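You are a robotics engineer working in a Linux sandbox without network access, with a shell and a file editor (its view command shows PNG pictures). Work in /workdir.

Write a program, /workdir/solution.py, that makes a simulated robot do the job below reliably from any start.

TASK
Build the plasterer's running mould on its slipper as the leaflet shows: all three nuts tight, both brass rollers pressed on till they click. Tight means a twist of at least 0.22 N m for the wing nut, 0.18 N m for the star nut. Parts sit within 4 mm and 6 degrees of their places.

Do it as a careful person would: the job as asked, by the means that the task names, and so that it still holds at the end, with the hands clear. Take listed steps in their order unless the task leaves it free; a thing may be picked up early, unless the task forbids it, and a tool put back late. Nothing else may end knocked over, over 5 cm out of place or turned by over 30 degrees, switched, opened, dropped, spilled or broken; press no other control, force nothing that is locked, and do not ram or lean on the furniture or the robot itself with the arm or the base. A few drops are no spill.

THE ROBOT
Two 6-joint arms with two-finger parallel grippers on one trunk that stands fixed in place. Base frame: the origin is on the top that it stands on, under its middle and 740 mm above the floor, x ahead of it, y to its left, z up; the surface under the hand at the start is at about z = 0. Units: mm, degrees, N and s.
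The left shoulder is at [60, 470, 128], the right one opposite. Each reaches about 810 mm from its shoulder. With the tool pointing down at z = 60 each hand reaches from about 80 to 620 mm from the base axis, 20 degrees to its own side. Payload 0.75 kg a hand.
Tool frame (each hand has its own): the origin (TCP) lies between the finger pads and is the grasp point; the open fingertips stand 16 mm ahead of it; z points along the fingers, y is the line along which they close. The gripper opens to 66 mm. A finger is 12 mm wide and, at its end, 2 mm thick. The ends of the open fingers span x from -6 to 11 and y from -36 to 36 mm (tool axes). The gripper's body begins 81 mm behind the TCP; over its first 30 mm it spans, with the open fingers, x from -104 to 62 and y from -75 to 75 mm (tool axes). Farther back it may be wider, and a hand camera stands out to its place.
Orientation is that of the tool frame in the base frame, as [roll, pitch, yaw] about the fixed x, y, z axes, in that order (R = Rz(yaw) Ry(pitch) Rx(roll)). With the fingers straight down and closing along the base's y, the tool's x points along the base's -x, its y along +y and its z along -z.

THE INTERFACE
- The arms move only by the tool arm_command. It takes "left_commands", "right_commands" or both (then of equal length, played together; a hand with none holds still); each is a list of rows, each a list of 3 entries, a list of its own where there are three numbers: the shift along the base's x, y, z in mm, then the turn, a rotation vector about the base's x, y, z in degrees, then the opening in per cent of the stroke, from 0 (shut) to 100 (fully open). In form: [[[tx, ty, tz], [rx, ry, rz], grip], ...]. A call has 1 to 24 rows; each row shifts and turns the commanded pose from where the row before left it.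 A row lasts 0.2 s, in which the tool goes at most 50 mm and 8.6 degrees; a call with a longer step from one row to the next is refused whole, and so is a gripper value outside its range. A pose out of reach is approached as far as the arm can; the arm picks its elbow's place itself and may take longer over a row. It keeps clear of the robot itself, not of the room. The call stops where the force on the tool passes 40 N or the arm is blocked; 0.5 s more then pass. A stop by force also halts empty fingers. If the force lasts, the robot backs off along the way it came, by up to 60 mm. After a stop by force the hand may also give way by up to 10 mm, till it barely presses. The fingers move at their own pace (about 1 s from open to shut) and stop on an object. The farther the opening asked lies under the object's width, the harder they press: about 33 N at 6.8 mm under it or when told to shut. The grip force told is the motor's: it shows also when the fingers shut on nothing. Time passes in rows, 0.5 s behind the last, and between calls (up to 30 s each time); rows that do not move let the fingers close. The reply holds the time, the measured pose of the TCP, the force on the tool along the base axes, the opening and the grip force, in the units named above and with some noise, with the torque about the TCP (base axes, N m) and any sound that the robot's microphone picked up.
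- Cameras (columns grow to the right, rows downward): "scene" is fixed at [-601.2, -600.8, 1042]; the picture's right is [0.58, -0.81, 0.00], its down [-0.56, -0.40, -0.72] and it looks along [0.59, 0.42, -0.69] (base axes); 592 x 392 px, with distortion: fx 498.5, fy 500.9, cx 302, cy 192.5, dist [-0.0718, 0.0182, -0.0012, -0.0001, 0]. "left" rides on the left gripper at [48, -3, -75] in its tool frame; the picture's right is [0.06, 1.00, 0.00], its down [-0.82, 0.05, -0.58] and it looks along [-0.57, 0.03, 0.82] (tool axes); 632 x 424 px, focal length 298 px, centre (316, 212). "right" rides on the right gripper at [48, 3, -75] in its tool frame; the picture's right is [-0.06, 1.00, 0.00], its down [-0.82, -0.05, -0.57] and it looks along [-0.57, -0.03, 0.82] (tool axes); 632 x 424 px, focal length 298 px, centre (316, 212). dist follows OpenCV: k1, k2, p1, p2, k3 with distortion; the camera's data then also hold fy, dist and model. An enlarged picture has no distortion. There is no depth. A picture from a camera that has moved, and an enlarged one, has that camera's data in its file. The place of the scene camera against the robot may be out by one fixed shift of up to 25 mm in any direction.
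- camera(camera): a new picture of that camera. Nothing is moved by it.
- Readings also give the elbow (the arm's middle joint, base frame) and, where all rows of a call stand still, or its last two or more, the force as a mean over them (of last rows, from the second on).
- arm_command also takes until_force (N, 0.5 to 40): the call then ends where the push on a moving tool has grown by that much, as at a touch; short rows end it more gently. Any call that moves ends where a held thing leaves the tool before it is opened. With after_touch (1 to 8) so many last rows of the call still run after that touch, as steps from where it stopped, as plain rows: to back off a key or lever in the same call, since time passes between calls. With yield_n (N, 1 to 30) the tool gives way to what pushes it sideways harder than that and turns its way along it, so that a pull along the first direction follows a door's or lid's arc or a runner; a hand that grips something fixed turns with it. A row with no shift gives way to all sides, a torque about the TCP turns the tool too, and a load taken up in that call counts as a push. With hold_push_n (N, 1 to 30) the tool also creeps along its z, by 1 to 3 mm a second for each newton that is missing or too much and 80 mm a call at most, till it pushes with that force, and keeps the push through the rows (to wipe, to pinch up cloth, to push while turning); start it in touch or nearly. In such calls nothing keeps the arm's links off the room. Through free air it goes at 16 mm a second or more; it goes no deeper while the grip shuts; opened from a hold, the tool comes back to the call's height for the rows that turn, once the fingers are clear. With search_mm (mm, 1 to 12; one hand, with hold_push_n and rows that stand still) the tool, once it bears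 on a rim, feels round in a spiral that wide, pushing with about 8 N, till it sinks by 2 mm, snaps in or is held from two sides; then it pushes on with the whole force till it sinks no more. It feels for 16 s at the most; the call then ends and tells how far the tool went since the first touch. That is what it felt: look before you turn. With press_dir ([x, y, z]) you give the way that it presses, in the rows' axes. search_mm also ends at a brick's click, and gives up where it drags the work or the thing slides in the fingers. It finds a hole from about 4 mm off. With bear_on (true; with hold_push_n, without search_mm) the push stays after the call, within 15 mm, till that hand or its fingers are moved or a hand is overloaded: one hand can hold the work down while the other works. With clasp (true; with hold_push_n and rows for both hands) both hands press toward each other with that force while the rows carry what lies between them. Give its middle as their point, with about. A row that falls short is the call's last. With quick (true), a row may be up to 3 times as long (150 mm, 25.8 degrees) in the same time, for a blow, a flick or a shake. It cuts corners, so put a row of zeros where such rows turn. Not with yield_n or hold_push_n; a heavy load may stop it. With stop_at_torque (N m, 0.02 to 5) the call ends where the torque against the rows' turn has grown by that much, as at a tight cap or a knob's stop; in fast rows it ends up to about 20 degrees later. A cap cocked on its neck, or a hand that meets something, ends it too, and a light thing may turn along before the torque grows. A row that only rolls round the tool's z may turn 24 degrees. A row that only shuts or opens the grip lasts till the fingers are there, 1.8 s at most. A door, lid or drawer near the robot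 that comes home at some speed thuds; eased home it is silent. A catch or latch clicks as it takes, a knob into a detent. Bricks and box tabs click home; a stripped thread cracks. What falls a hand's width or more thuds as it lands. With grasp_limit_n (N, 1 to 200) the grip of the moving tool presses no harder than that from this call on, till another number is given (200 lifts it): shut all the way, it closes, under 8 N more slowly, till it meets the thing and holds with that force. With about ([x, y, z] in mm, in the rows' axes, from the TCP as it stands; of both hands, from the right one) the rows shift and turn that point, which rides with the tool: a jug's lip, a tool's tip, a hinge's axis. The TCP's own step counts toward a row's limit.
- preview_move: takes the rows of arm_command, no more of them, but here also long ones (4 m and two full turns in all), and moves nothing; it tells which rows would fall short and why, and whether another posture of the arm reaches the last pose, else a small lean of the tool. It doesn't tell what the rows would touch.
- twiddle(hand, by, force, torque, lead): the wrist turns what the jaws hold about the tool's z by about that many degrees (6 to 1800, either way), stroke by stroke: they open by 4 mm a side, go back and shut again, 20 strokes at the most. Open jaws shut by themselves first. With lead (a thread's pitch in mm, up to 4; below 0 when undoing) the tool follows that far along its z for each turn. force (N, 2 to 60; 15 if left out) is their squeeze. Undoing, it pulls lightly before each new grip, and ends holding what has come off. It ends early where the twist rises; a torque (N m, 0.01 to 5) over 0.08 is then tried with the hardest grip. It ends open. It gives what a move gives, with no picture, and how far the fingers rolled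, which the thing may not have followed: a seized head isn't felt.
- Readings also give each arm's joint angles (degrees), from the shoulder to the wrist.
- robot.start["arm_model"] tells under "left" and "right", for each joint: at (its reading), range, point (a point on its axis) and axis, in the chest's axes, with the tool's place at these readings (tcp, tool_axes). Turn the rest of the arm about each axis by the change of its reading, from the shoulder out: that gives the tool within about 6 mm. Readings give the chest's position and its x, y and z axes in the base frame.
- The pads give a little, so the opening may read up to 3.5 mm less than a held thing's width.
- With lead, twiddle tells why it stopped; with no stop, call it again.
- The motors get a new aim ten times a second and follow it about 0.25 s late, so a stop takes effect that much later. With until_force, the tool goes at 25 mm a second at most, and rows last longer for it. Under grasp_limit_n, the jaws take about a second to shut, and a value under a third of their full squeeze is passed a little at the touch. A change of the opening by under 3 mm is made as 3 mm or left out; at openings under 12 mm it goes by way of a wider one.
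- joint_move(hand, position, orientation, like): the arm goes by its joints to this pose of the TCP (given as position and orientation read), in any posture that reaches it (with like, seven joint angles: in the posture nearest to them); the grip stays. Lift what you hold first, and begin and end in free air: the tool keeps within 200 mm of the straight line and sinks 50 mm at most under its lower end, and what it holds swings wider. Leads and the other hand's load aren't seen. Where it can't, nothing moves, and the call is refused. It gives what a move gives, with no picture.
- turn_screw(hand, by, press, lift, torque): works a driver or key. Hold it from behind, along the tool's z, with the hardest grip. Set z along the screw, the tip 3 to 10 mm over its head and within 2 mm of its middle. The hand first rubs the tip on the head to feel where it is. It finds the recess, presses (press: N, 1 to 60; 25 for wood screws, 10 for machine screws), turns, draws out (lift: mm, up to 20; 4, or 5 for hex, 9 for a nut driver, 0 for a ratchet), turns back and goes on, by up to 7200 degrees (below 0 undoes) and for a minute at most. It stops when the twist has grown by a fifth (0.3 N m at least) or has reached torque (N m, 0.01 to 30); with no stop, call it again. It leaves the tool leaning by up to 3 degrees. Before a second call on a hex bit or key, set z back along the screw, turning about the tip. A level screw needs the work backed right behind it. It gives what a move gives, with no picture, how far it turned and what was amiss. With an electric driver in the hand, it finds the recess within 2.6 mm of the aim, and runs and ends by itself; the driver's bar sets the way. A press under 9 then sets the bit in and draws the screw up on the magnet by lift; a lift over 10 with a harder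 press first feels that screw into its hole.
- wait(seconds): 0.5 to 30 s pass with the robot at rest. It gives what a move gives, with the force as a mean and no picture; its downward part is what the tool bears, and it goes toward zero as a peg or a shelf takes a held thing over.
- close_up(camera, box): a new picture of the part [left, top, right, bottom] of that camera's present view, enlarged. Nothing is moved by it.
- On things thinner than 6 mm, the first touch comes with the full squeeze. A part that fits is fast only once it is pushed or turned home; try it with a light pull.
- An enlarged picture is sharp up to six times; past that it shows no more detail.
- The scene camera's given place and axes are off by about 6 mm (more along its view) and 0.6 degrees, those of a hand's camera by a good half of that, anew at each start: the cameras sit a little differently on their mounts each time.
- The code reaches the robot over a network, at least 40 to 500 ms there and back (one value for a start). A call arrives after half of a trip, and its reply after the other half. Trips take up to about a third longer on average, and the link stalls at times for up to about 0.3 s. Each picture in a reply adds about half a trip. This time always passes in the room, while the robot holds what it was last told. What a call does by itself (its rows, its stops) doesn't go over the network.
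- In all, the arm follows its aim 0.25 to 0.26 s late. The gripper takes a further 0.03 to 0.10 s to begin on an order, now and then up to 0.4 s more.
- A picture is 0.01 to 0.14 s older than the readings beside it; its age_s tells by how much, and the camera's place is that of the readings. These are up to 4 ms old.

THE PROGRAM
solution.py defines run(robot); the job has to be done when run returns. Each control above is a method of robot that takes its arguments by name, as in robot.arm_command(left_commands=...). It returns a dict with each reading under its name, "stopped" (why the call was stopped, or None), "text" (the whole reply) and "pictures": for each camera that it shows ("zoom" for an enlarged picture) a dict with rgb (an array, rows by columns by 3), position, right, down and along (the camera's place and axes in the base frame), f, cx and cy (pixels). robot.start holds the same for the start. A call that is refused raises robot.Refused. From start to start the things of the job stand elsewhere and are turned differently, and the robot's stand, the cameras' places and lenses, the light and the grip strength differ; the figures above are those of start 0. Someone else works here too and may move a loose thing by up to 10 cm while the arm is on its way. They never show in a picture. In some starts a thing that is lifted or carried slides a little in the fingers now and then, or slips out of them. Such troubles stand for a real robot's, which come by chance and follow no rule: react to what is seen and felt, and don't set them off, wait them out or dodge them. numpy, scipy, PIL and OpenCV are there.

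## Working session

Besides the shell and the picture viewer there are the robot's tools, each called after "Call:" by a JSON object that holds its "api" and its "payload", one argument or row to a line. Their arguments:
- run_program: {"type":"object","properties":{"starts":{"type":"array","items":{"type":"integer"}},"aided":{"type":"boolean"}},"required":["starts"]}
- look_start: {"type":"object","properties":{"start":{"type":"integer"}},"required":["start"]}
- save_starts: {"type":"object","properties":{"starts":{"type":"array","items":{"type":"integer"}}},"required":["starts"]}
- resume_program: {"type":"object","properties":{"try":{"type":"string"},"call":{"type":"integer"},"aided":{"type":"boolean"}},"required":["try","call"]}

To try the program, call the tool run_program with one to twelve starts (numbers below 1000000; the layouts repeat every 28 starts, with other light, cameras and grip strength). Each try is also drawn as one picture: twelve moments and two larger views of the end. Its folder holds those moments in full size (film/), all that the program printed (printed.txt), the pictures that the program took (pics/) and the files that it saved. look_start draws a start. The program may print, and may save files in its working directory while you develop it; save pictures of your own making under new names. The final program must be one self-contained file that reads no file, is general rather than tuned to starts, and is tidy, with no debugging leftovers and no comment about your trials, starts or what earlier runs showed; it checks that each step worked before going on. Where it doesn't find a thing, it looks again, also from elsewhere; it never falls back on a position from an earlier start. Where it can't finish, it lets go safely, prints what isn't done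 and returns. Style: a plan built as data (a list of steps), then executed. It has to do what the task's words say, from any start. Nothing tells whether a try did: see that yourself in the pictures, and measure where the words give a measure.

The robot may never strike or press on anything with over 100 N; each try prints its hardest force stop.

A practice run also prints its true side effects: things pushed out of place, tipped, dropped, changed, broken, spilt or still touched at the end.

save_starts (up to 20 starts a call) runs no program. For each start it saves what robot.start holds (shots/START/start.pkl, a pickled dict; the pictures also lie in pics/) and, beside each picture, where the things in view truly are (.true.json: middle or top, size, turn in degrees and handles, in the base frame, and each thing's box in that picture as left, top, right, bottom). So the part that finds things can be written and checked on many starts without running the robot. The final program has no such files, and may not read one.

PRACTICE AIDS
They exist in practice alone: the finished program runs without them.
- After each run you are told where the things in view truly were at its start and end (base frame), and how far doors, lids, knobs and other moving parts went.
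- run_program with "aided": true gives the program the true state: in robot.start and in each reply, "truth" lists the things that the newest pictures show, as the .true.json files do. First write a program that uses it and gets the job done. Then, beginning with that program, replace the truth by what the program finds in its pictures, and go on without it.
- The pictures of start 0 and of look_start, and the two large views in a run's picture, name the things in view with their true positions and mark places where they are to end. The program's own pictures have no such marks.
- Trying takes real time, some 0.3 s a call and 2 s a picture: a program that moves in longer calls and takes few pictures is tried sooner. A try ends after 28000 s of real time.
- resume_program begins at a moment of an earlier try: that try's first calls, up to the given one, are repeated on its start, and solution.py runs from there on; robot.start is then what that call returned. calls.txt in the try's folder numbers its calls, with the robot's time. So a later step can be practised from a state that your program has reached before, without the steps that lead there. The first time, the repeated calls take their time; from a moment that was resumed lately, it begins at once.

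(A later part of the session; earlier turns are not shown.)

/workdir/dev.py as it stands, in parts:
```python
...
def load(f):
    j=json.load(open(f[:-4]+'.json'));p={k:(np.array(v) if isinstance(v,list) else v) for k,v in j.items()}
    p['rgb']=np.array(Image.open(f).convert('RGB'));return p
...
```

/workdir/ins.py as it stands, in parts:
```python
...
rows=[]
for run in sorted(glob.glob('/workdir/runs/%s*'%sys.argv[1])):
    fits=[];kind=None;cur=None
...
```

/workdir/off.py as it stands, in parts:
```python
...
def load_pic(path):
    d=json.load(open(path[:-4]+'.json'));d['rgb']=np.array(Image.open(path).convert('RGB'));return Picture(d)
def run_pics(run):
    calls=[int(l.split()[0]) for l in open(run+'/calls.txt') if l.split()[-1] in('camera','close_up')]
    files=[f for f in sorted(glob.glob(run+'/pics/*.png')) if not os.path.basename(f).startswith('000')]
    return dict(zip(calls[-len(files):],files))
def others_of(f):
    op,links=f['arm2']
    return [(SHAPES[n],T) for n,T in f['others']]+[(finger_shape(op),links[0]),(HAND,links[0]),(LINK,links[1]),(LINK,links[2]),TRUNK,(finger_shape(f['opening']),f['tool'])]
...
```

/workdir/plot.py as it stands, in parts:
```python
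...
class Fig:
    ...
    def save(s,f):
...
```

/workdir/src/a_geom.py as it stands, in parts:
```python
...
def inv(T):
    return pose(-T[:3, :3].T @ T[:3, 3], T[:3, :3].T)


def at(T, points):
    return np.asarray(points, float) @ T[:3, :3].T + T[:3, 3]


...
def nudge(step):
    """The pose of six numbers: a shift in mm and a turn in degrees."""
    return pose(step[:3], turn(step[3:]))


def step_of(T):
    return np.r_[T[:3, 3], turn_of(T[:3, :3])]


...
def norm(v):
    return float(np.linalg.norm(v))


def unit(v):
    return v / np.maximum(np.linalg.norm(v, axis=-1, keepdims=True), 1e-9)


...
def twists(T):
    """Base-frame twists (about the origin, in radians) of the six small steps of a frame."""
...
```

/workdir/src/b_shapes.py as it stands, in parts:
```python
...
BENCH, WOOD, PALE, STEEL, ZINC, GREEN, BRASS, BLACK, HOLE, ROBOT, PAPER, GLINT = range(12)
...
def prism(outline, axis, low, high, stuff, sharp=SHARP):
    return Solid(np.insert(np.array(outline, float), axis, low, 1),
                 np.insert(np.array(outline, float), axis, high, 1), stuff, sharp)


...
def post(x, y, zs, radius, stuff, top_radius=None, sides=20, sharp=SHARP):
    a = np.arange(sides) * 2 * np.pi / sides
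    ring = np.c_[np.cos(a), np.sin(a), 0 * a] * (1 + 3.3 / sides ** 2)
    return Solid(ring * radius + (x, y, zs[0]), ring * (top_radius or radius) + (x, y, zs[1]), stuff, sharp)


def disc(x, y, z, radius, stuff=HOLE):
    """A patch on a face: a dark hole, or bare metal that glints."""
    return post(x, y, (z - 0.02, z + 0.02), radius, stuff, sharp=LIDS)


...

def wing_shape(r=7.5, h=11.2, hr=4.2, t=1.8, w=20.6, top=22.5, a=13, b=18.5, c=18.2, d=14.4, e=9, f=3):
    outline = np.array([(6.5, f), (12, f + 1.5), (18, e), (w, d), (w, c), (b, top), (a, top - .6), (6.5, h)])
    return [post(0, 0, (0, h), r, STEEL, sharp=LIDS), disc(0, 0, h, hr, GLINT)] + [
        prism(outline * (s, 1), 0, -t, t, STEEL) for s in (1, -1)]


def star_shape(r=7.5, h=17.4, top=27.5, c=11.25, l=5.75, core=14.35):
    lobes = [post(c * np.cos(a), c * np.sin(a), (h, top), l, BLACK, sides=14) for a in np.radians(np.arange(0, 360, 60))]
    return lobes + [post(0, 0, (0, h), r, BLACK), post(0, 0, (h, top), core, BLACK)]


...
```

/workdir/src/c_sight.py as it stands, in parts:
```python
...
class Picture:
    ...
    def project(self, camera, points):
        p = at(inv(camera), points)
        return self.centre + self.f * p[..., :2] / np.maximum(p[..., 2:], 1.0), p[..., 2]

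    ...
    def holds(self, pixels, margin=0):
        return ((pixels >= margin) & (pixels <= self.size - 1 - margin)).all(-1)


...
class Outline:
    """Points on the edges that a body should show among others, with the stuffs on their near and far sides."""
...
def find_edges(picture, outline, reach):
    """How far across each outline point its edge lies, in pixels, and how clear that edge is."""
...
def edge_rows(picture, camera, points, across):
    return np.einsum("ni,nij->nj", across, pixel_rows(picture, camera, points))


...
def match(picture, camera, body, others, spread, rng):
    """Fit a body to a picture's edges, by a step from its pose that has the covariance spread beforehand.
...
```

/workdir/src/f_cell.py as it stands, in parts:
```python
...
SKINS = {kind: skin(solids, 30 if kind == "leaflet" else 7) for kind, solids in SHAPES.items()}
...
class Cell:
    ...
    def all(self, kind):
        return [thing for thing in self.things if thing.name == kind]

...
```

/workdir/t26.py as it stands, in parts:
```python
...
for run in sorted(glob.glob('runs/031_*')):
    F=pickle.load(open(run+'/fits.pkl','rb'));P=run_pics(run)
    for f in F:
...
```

View /workdir/m.png

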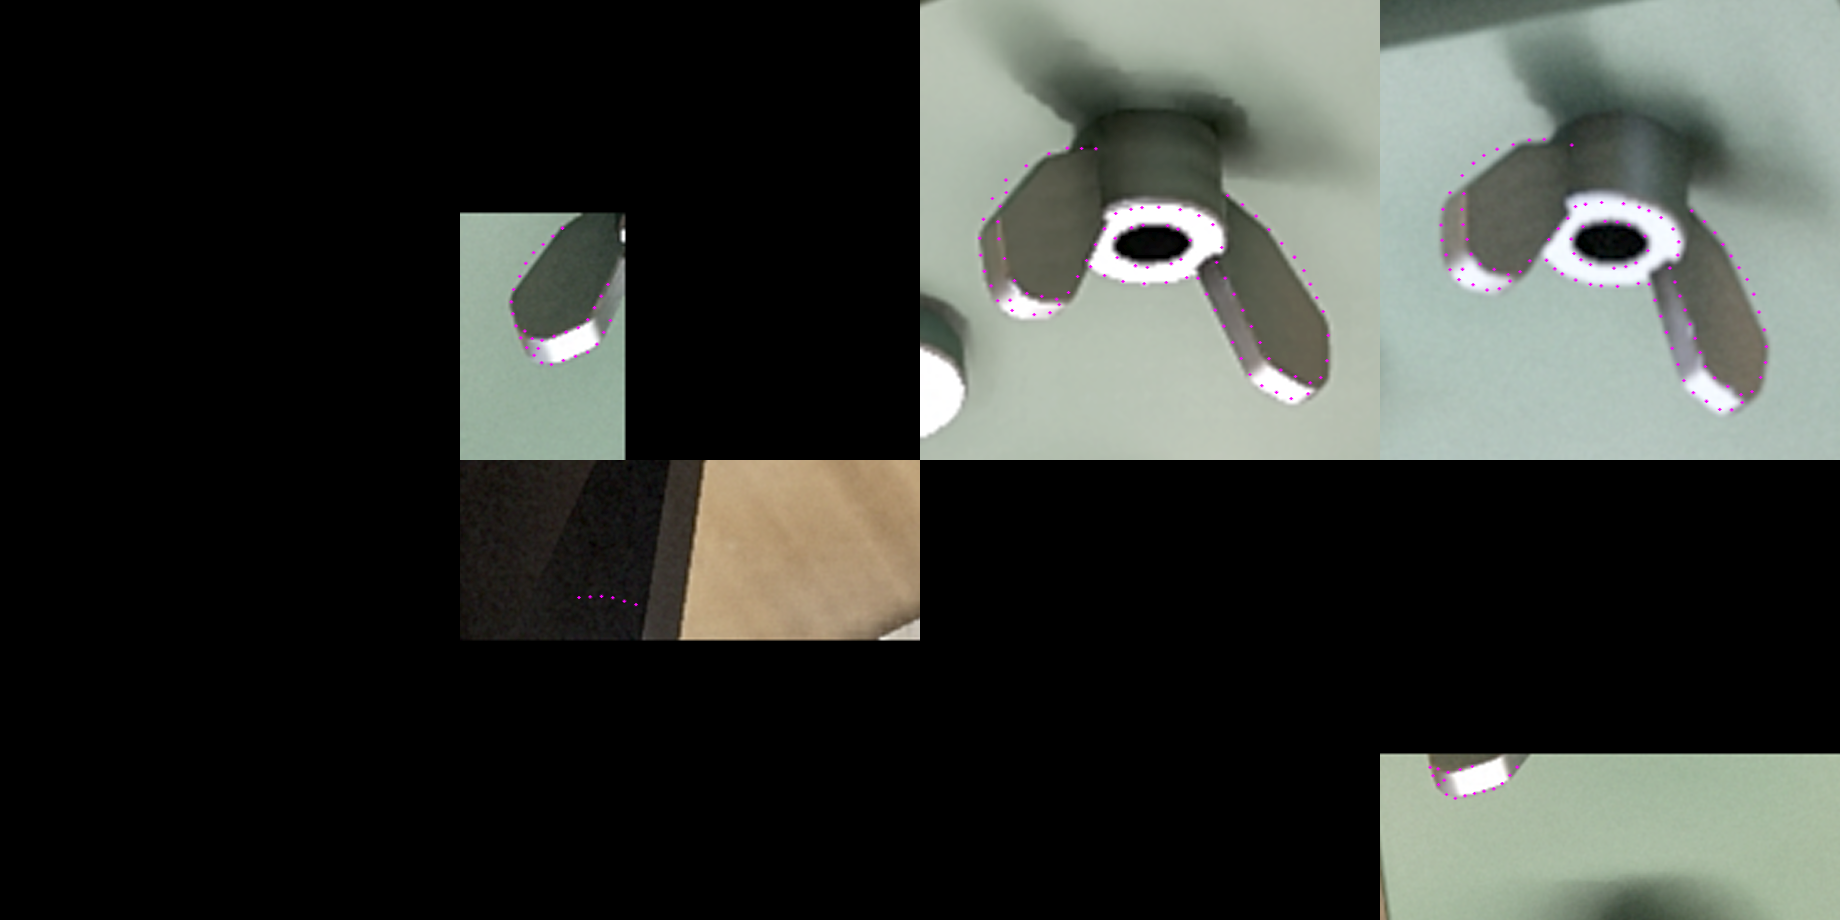

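```bash
cd /workdir && python3 - <<'E'
import json
for s in (0,1,2):
  for t in json.load(open(f'shots/{s}/pics/000_scene.true.json'))['things']:
    if any(k in t['name'] for k in('wing','washer','star','roller')): print(t['name'],t.get('size'),t['centre'][2],t.get('tilt'),end=' | ')
E
cat > sf2.py <<'E'
# sf2.py kind fn 'free params' 'k=v ...' : Gauss-Newton on shape parameters over many close pictures
exec(open('off.py').read())
import inspect
kind,fn,names=sys.argv[1],globals()[sys.argv[2]],sys.argv[3].split()
par={k:v.default for k,v in inspect.signature(fn).parameters.items()}
par.update({a.split('=')[0]:float(a.split('=')[1]) for a in sys.argv[4].split()});D=[]
for run in sorted(glob.glob('runs/%s*'%os.environ.get('RUN','031'))):
    F=pickle.load(open(run+'/fits.pkl','rb'));P=run_pics(run);seen=[]
    for f in F[::-1]:
        if f['kind']==kind and f['pic'] in P and f['q']>.6:
            e=at(inv(f['T']),f['cam'][:3,3])
            if json.load(open(P[f['pic']][:-4]+'.json'))['f']/norm(e)<3 or any(unit(e)@u>.985 for u in seen): continue
            pic=load_pic(P[f['pic']])
            if pic.holds(pic.project(f['cam'],at(f['T'],SKINS[kind]))[0]).all(): seen.append(unit(e));D.append([f,pic,others_of(f),f['T']])
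D=D[::max(1,len(D)//40)];print(len(D))
def shift(sh,sh2,T,pts):
    # displacement of outline points between two shapes: by the nearest solid edge
    loc=at(inv(T),pts);A=np.vstack([s.corners[s.ends] for s in sh]);B=np.vstack([s.corners[s.ends] for s in sh2])
    d=A[:,1]-A[:,0];u=np.clip(((loc[:,None]-A[:,0])*d).sum(-1)/np.maximum((d*d).sum(-1),1e-9),0,1)
    k=np.linalg.norm(A[:,0]+u[...,None]*d-loc[:,None],axis=-1).argmin(1);u=u[np.arange(len(k)),k][:,None]
    return ((B[k,0]-A[k,0])*(1-u)+(B[k,1]-A[k,1])*u)@T[:3,:3].T
for it in range(8):
    sh=fn(**par);H=np.eye(len(names))*2.;g=np.zeros(len(names));Q=[];dz=[]
    for d in D:
        f,pic,o,T=d;ray=np.r_[unit(at(inv(T),f['cam'][:3,3])),0,0,0];prior=np.diag(np.square([.7,.7,.7,1.5,1.5,2]))+np.outer(ray,ray)*9
        m=match(pic,f['cam'],(sh,T),o,prior*(1 if it<3 else .3),rng)
        if m is None: continue
        T=d[3]=T@nudge(m.step);e=Outline(pic,f['cam'],(sh,T),o,3);sc=pic.f/np.median(e.depth);off,w=find_edges(pic,e,int(sc*1.2));off=off/sc
        R=edge_rows(pic,f['cam'],e.points,e.across)/sc;Jp=R@twists(T)
        Js=np.array([(R[:,:3]*shift(sh,fn(**{**par,n:par[n]+.05}),T,e.points)).sum(1)/.05 for n in names]).T
        W=w/(1+(off/(.5 if it<4 else .3))**2)**2/.3**2*min(1,40/len(off))
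        A=Jp.T@(Jp*W[:,None])+np.linalg.inv(prior);B=Jp.T@(Js*W[:,None]);a=Jp.T@(W*off)
        H+=Js.T@(Js*W[:,None])-B.T@np.linalg.solve(A,B);g+=Js.T@(W*off)-B.T@np.linalg.solve(A,a);Q.append((m.quality,np.mean((w>.25)&(np.abs(off)<.25)),step_of(inv(f['T'])@T)[:3]@ray[:3]))
    for n,v in zip(names,np.linalg.solve(H,g)): par[n]=round(par[n]+float(np.clip(v*1.5,-1,1)),2)
    if it%2: print(np.mean(Q,0),np.std(Q,0)[2].round(1),' '.join('%s=%s'%(n,par[n]) for n in names),flush=True)
print('sd',np.sqrt(np.diag(np.linalg.inv(H))))
ims=[];sh=fn(**par)
for f,pic,o,T in D[::max(1,len(D)//15)][:15]:
    c=pic.project(f['cam'],at(T,SKINS[kind].mean(0)))[0];s=pic.f/norm(T[:3,3]-f['cam'][:3,3]);k=170/(np.ptp(SKINS[kind],axis=0).max()*.7*s)
    M=np.array([[k,0,170-k*c[0]],[0,k,170-k*c[1]]]);im=np.uint8(255*(cv2.warpAffine(pic.rgb,M,(340,340),flags=cv2.INTER_CUBIC)/255.)**.7)
    e=Outline(pic,f['cam'],(sh,T),o,5);off,w=find_edges(pic,e,3)
    for q,a,b in zip(e.pixels,off,w): cv2.circle(im,tuple(int(v) for v in np.round((M@np.r_[q,1])*8)),8,(0,255,255) if b>.25 and abs(a)<1.2 else (255,0,255),-1,cv2.LINE_AA,3)
    ims.append(im)
Image.fromarray(np.vstack([np.hstack((ims+[0*ims[0]]*5)[k:k+5]) for k in range(0,len(ims),5)])).save(os.environ.get('OUT','m.png'))
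E
python3 - <<'E'
p='/workdir/src/b_shapes.py';s=open(p).read()
a=s.index('def wing_shape');b=s.index('def star_shape')
s=s[:a]+'''def wing_shape(r=7.5, rb=7.5, h=11.2, hr=4.0, t=1.8, w=20.6, top=22.5, a=13, b=18.5, c=18.2, d=14.4, e=21.9, f=3, g=11.2, w2=20.6):
    outline = np.array([(6.5, f), (w2, d), (w, c), (b, top), (a, e), (6.5, g)])
    return [post(0, 0, (0, h), rb, STEEL, r, sides=24), disc(0, 0, h, hr, GLINT)] + [
        prism(outline * (s, 1), 0, -t, t, STEEL) for s in (1, -1)]


'''+s[b:]
open(p,'w').write(s)
E
python3 sf2.py "wing nut" wing_shape "r rb h hr t top a b c d e f g w2" ""
```

```text
thick washer [21.0, 21.0, 5.0] 16.0 32 | thick washer [21.0, 21.0, 5.0] 21.0 0 | wing nut [42.0, 15.0, 23.0] 20.0 0 | guide roller [24.0, 24.0, 18.0] 9.0 0 | wing nut [42.0, 15.0, 23.0] 20.0 0 | guide roller [24.0, 24.0, 18.0] 9.0 0 | star nut [34.0, 29.0, 29.0] 15.0 0 | thick washer [21.0, 21.0, 5.0] 21.0 0 | thick washer [21.0, 21.0, 5.0] 11.0 0 | wing nut [42.0, 15.0, 23.0] 20.0 0 | guide roller [24.0, 24.0, 18.0] 9.0 0 | wing nut [42.0, 15.0, 23.0] 20.0 0 | guide roller [24.0, 24.0, 18.0] 9.0 0 | star nut [34.0, 29.0, 29.0] 15.0 0 | thick washer [21.0, 21.0, 5.0] 11.0 0 | thick washer [21.0, 21.0, 5.0] 11.0 0 | wing nut [42.0, 15.0, 23.0] 20.0 0 | guide roller [24.0, 24.0, 18.0] 9.0 0 | wing nut [42.0, 15.0, 23.0] 20.0 0 | guide roller [24.0, 24.0, 18.0] 9.0 0 | star nut [34.0, 29.0, 29.0] 15.0 0 | 36
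[0.38 0.33 0.57] 3.6 r=7.58 rb=7.51 h=11.0 hr=4.11 t=1.85 top=22.47 a=12.62 b=18.54 c=18.33 d=13.86 e=21.67 f=2.42 g=11.51 w2=20.37
[0.4  0.34 0.66] 4.9 r=7.63 rb=7.49 h=11.02 hr=4.14 t=1.85 top=22.46 a=12.52 b=18.58 c=18.57 d=13.77 e=21.7 f=2.05 g=11.59 w2=20.37
[0.4  0.35 0.74] 5.6 r=7.62 rb=7.48 h=11.07 hr=4.14 t=1.85 top=22.47 a=12.43 b=18.61 c=18.73 d=13.74 e=21.68 f=1.8 g=11.62 w2=20.36
[0.41 0.36 0.99] 7.0 r=7.63 rb=7.49 h=11.1 hr=4.15 t=1.84 top=22.49 a=12.4 b=18.65 c=18.81 d=13.7 e=21.7 f=1.64 g=11.63 w2=20.38
sd [0.05 0.1  0.19 0.05 0.03 0.25 0.27 0.13 0.39 0.38 0.35 0.45 0.31 0.19]
```

View /workdir/m.png

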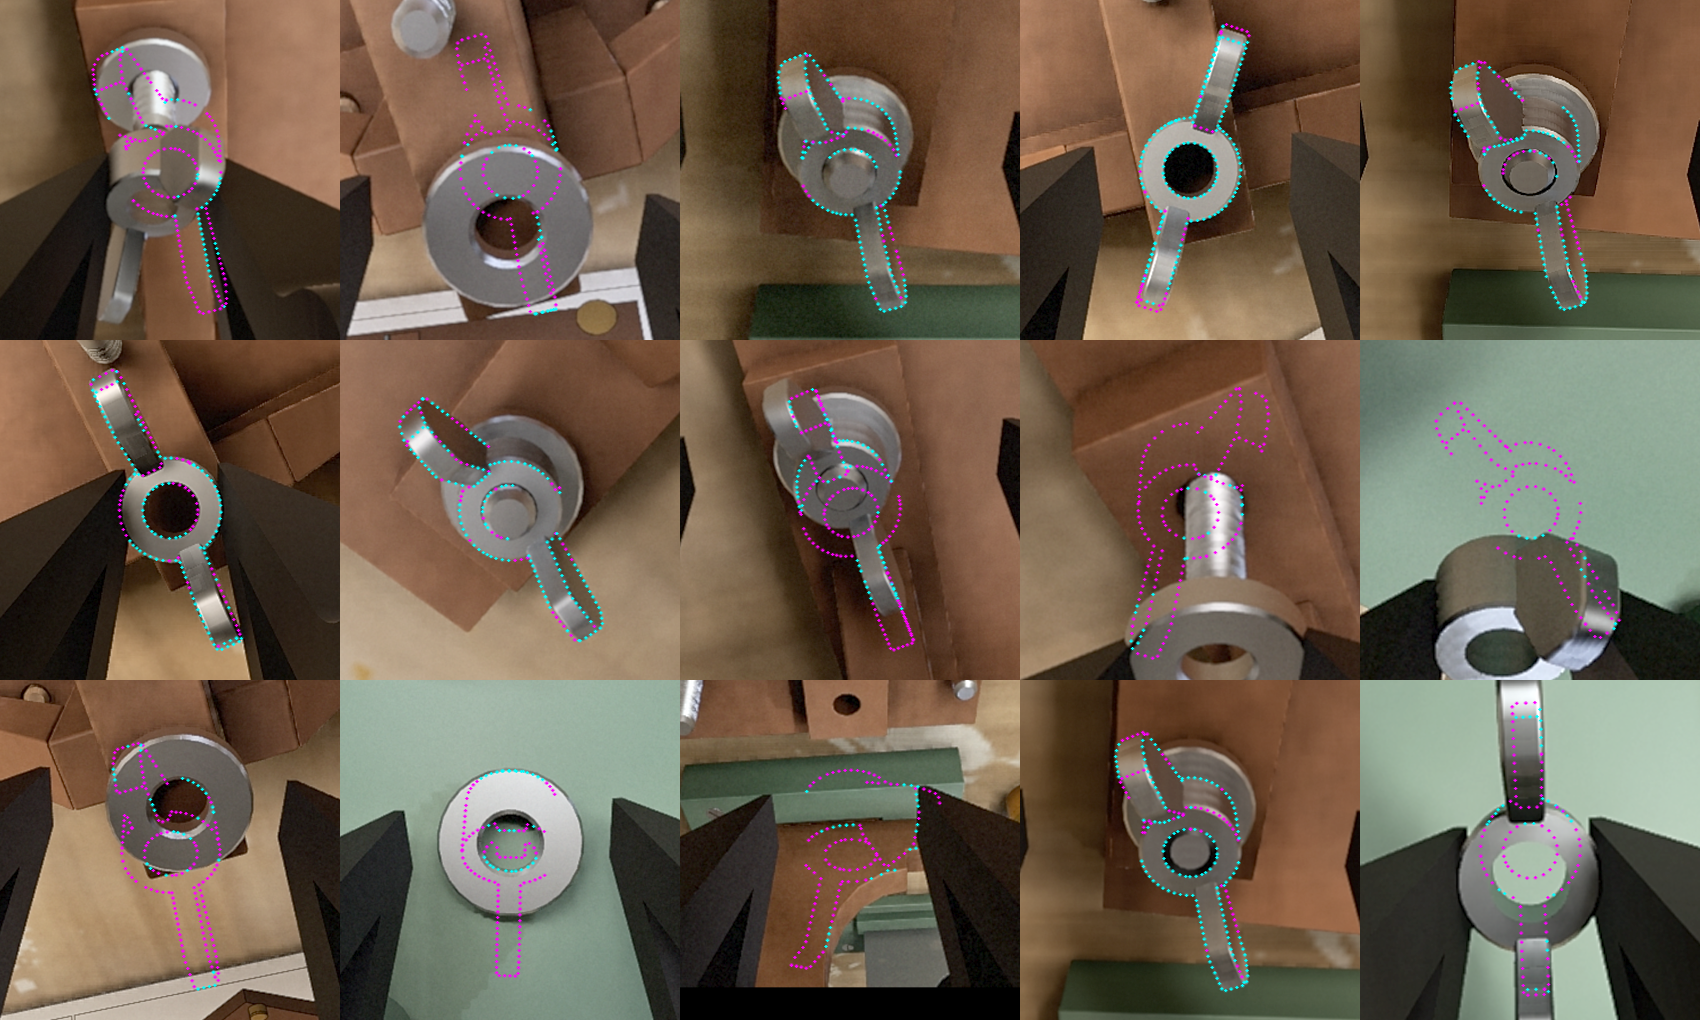

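```bash
cd /workdir && wc -l src/*.py && cat mk.sh && cat off.py && cat devhooks.py && cat exp6.py
```

```text
   141 src/a_geom.py
   204 src/b_shapes.py
   224 src/c_sight.py
    90 src/d_belief.py
   217 src/e_arm.py
   228 src/f_cell.py
   296 src/f_scout.py
   348 src/g_hands.py
   350 src/j_job.py
  2098 total
#!/bin/bash
# mk.sh [extra files]: build solution.py from the parts
cd /workdir; cat src/*.py "$@" > solution.py; python3 -m py_compile solution.py && python3 -m pyflakes solution.py 2>/dev/null | head
# offline helpers: exec(open('off.py').read())
import os,glob,json,pickle,sys
os.environ['OMP_NUM_THREADS']='1'
exec(''.join(open(f).read() for f in sorted(glob.glob('/workdir/src/*.py'))))
from PIL import Image
np.set_printoptions(precision=2, suppress=True, linewidth=200)
rng=np.random.default_rng(0)
def load_pic(path):
    d=json.load(open(path[:-4]+'.json'));d['rgb']=np.array(Image.open(path).convert('RGB'));return Picture(d)
def run_pics(run):
    calls=[int(l.split()[0]) for l in open(run+'/calls.txt') if l.split()[-1] in('camera','close_up')]
    files=[f for f in sorted(glob.glob(run+'/pics/*.png')) if not os.path.basename(f).startswith('000')]
    return dict(zip(calls[-len(files):],files))
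def others_of(f):
    op,links=f['arm2']
    return [(SHAPES[n],T) for n,T in f['others']]+[(finger_shape(op),links[0]),(HAND,links[0]),(LINK,links[1]),(LINK,links[2]),TRUNK,(finger_shape(f['opening']),f['tool'])]
def overlay(pic,cam,body,others,im=None):
    im=pic.rgb.copy() if im is None else im
    o=Outline(pic,cam,body,others,5)
    if len(o.points):
        off,w=find_edges(pic,o,3)
        for p,a,b in zip(o.pixels,off,w): cv2.circle(im,tuple(int(v) for v in np.round(p*8)),7,(0,255,255) if b>.25 and abs(a)<1.2 else (255,0,255),-1,cv2.LINE_AA,3)
    return im
_m = sys.modules['devmod'] = type(sys)('devmod')
for _k, _v in list(globals().items()):
    if isinstance(_v, type) and _v.__module__ == __name__: setattr(_m, _k, _v)
def log(*a): print(*a)
def load_ck(path):
    obj,n=pickle.load(open(path,'rb'));cell=obj if isinstance(obj,Cell) else obj.cell
    for t in cell.things: t.solids=SHAPES[t.name]
    for a in cell.arms: a.fingers.solids = finger_shape(a.opening)
    return obj
Cell.reaches=lambda s,a,T: True
def truth_cell(s):
    class Rb: start=pickle.load(open(f'/workdir/shots/{s}/start.pkl','rb'))
    c=Cell(Rb);d=json.load(open(f'/workdir/shots/{s}/pics/000_scene.true.json'))['things']
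    src=open('/workdir/devhooks.py').read();exec(src[src.index('def from_truth'):src.index('def checkpoint')],globals());from_truth(c,d);return c


# ================================================================ development only
import pickle, time, sys, os, traceback
from PIL import Image
np.set_printoptions(precision=2, suppress=True, linewidth=200)
LOGF = open('log.txt', 'w')
STATE = dict(calls=0, pic=0, time=0.0, truth=None, fits=[])
def log(*a):
    print('[%d %.0fs]' % (STATE['calls'], STATE['time']), *a, file=LOGF, flush=True)
class Counted:
    def __init__(s, r): s.r = r; s.start = r.start; s.Refused = r.Refused
    def __getattr__(s, n):
        f = getattr(s.r, n)
        def g(**k):
            STATE['calls'] += 1
            t0 = time.time(); r = f(**k); STATE['in_' + n] = STATE.get('in_' + n, 0) + time.time() - t0; STATE['time'] = r.get('time', STATE['time'])
            if r.get('truth'): STATE['truth'] = r['truth']
            if r.get('pictures'): STATE['pic'] = STATE['calls']; STATE['raw'] = list(r['pictures'].values())[0]
            extra = {a: b for a, b in k.items() if 'commands' not in a}
            if n not in ('camera', 'close_up', 'preview_move'):
                lines = [l for l in r['text'].split('\n') if l and not l.startswith(('left_', 'right_', 'left joints', 'right joints', 'time', 'chest', 'truth', 'stops so far', 'stopped in'))]
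                if r['stopped'] or lines or (extra and n != 'wait'): log(n, extra, 'stopped:', r['stopped'], ' | '.join(lines)[:400])
            if n == 'preview_move' and 'short' in r['text']: log('preview', r['text'][:60])
            return r
        return g
_measure = Cell.measure
def measure(self, picture, arm, thing, *a, **k):
    found, spread = _measure(self, picture, arm, thing, *a, **k)
    if found is not None and not k:
        log('  fit', STATE['pic'], arm.side, thing.name, 'q %.2f n %d' % (found.quality, found.count), 'step', found.step, 'sd', np.sqrt(np.diag(spread)))
        others = self.around(arm, thing) + ([] if thing is arm.fingers else [arm.fingers.shape])
        T = thing.pose @ nudge(found.step)
        o = Outline(picture, arm.camera.pose, (thing.solids, T), others, 5)
        os.makedirs('ov', exist_ok=True)
        if not hasattr(picture, 'ov'): picture.ov = picture.rgb.copy()
        if len(o.points):
            off, w = find_edges(picture, o, 3)
            for p, a, b in zip(o.pixels, off, w):
                cv2.circle(picture.ov, tuple(int(v) for v in np.round(p * 8)), 7, (0, 255, 255) if b > .25 and abs(a) < 1.2 else (255, 0, 255), -1, cv2.LINE_AA, 3)
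        Image.fromarray(picture.ov).save('ov/%04d_%s.jpg' % (STATE['pic'], arm.side), quality=88)
        STATE['fits'].append(dict(pic=STATE['pic'], side=arm.side, kind=thing.name, T=T, cam=arm.camera.pose, q=found.quality, opening=arm.opening, tool=arm.pose,
                                  others=[(t.name, t.pose) for t in self.things if t.known and t is not thing], arm2=(self.other(arm).opening, self.other(arm).links(self.other(arm).q))))
    return found, spread
Cell.measure = measure
_follow = Arm.follow
def follow(self, path, pace=30.0, free=True, **o):
    q0, a0, sag = self.q.copy(), self.aim.copy(), self.doubt.copy()
    r = _follow(self, path, pace, free, **o)
    STATE.setdefault('moves', []).append(dict(call=STATE['calls'], side=self.side, q0=q0, a0=a0, sag=sag, path=np.array(path), aim=self.aim.copy(), q=self.q.copy(), free=free, load=self.load and self.load.name, stopped=r['stopped'], force=r[self.side + '_force']))
    return r
Arm.follow = follow
def from_truth(cell, truth):
    used = []
    def place(kind, T, sd=(3, 3, .1, .05, .05, 1.5)):
        t = [t for t in cell.all(kind) if t not in used][0]; used.append(t); t.put(None, T, sd)
    place('tray', flat(40, -300), (1, 1, .1, .05, .05, .3)); place('socket', flat(215, 195, 22), (1, 1, .1, .05, .05, .3)); place('hanger', flat(175, 315, 14), (1, 1, .1, .05, .05, .3))
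    place('stock', flat(215, 195, 22), (1, 1, .5, .5, .3, .5)); place('template', flat(175, 315, 14), (1, 1, .5, .5, .5, 1))
    for t in truth:
        n = t['name']; x, y, z = t['centre']; h = t['yaw'] + 90
        for kind in ('slipper', 'brace', 'roller', 'leaflet'):
            if kind in n: place(kind, flat(x, y, 0, h), (1, 1, .1, .05, .05, .7))
        if 'star' in n: place('star nut', flat(x, y, 0, h), (1, 1, .1, .05, .05, 3))
        if 'wing' in n: place('wing nut', flat(x, y, 8, h), (1, 1, .1, .05, .05, 2))
        if 'washer' in n:
            peg = np.array([12, -260 if y > -300 else -340]); d = unit(np.r_[peg - (x, y), 0.])
            place('washer', pose((x, y, z - .5), turn(np.cross(d, Z) * t['tilt'])) @ pose((0, 0, -2.5)), (1, 1, .5, .05 + t['tilt'] / 8, .05 + t['tilt'] / 8, .1))
def checkpoint(obj, name):
    cell = obj if isinstance(obj, Cell) else obj.cell
    r = cell.robot; cell.robot = None
    pickle.dump((obj, STATE['calls']), open('ck_%04d.pkl' % STATE['calls'], 'wb')); cell.robot = r
    log('CHECKPOINT', name)
def restore(robot, path):
    obj, STATE['calls'] = pickle.load(open(path, 'rb'))
    cell = obj if isinstance(obj, Cell) else obj.cell
    cell.robot = robot
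    for t in cell.things: t.solids = SHAPES[t.name]
    for t in cell.belief.members:
        if 'known' in t.__dict__: t.placed = t.__dict__.pop('known')
    for a in cell.arms: a.fingers.solids = finger_shape(a.opening)
    return obj
def finish():
    log({k: round(v) for k, v in STATE.items() if k.startswith('in_')}, 'cpu', round(time.process_time()))
    pickle.dump(STATE['fits'], open('fits.pkl', 'wb')); pickle.dump(STATE.get('moves'), open('moves.pkl', 'wb'))
_m = sys.modules['devmod'] = type(sys)('devmod')
for _k, _v in list(globals().items()):
    if isinstance(_v, type) and _v.__module__ == __name__: _v.__module__ = 'devmod'; setattr(_m, _k, _v)
def run(robot):
    robot=Counted(robot);t0=time.time()
    if robot.start['time']>0:
        J=restore(robot,open('/workdir/resume.txt').read().strip())
    else:
        J=Job(Cell(robot));J.n=0
    try:
        while J.n<len(PLAN):
            log('STEP',J.n,*PLAN[J.n],'real %.0f'%(time.time()-t0))
            if not J.attempt(*PLAN[J.n]): print('FAILED',PLAN[J.n]);break
            J.n+=1;J.memo={};checkpoint(J,J.n)
    except Exception: log(traceback.format_exc());print(traceback.format_exc()[-400:])
    finish();print('step',J.n,'real %.0f'%(time.time()-t0),'sim %.0f'%STATE['time'])
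```

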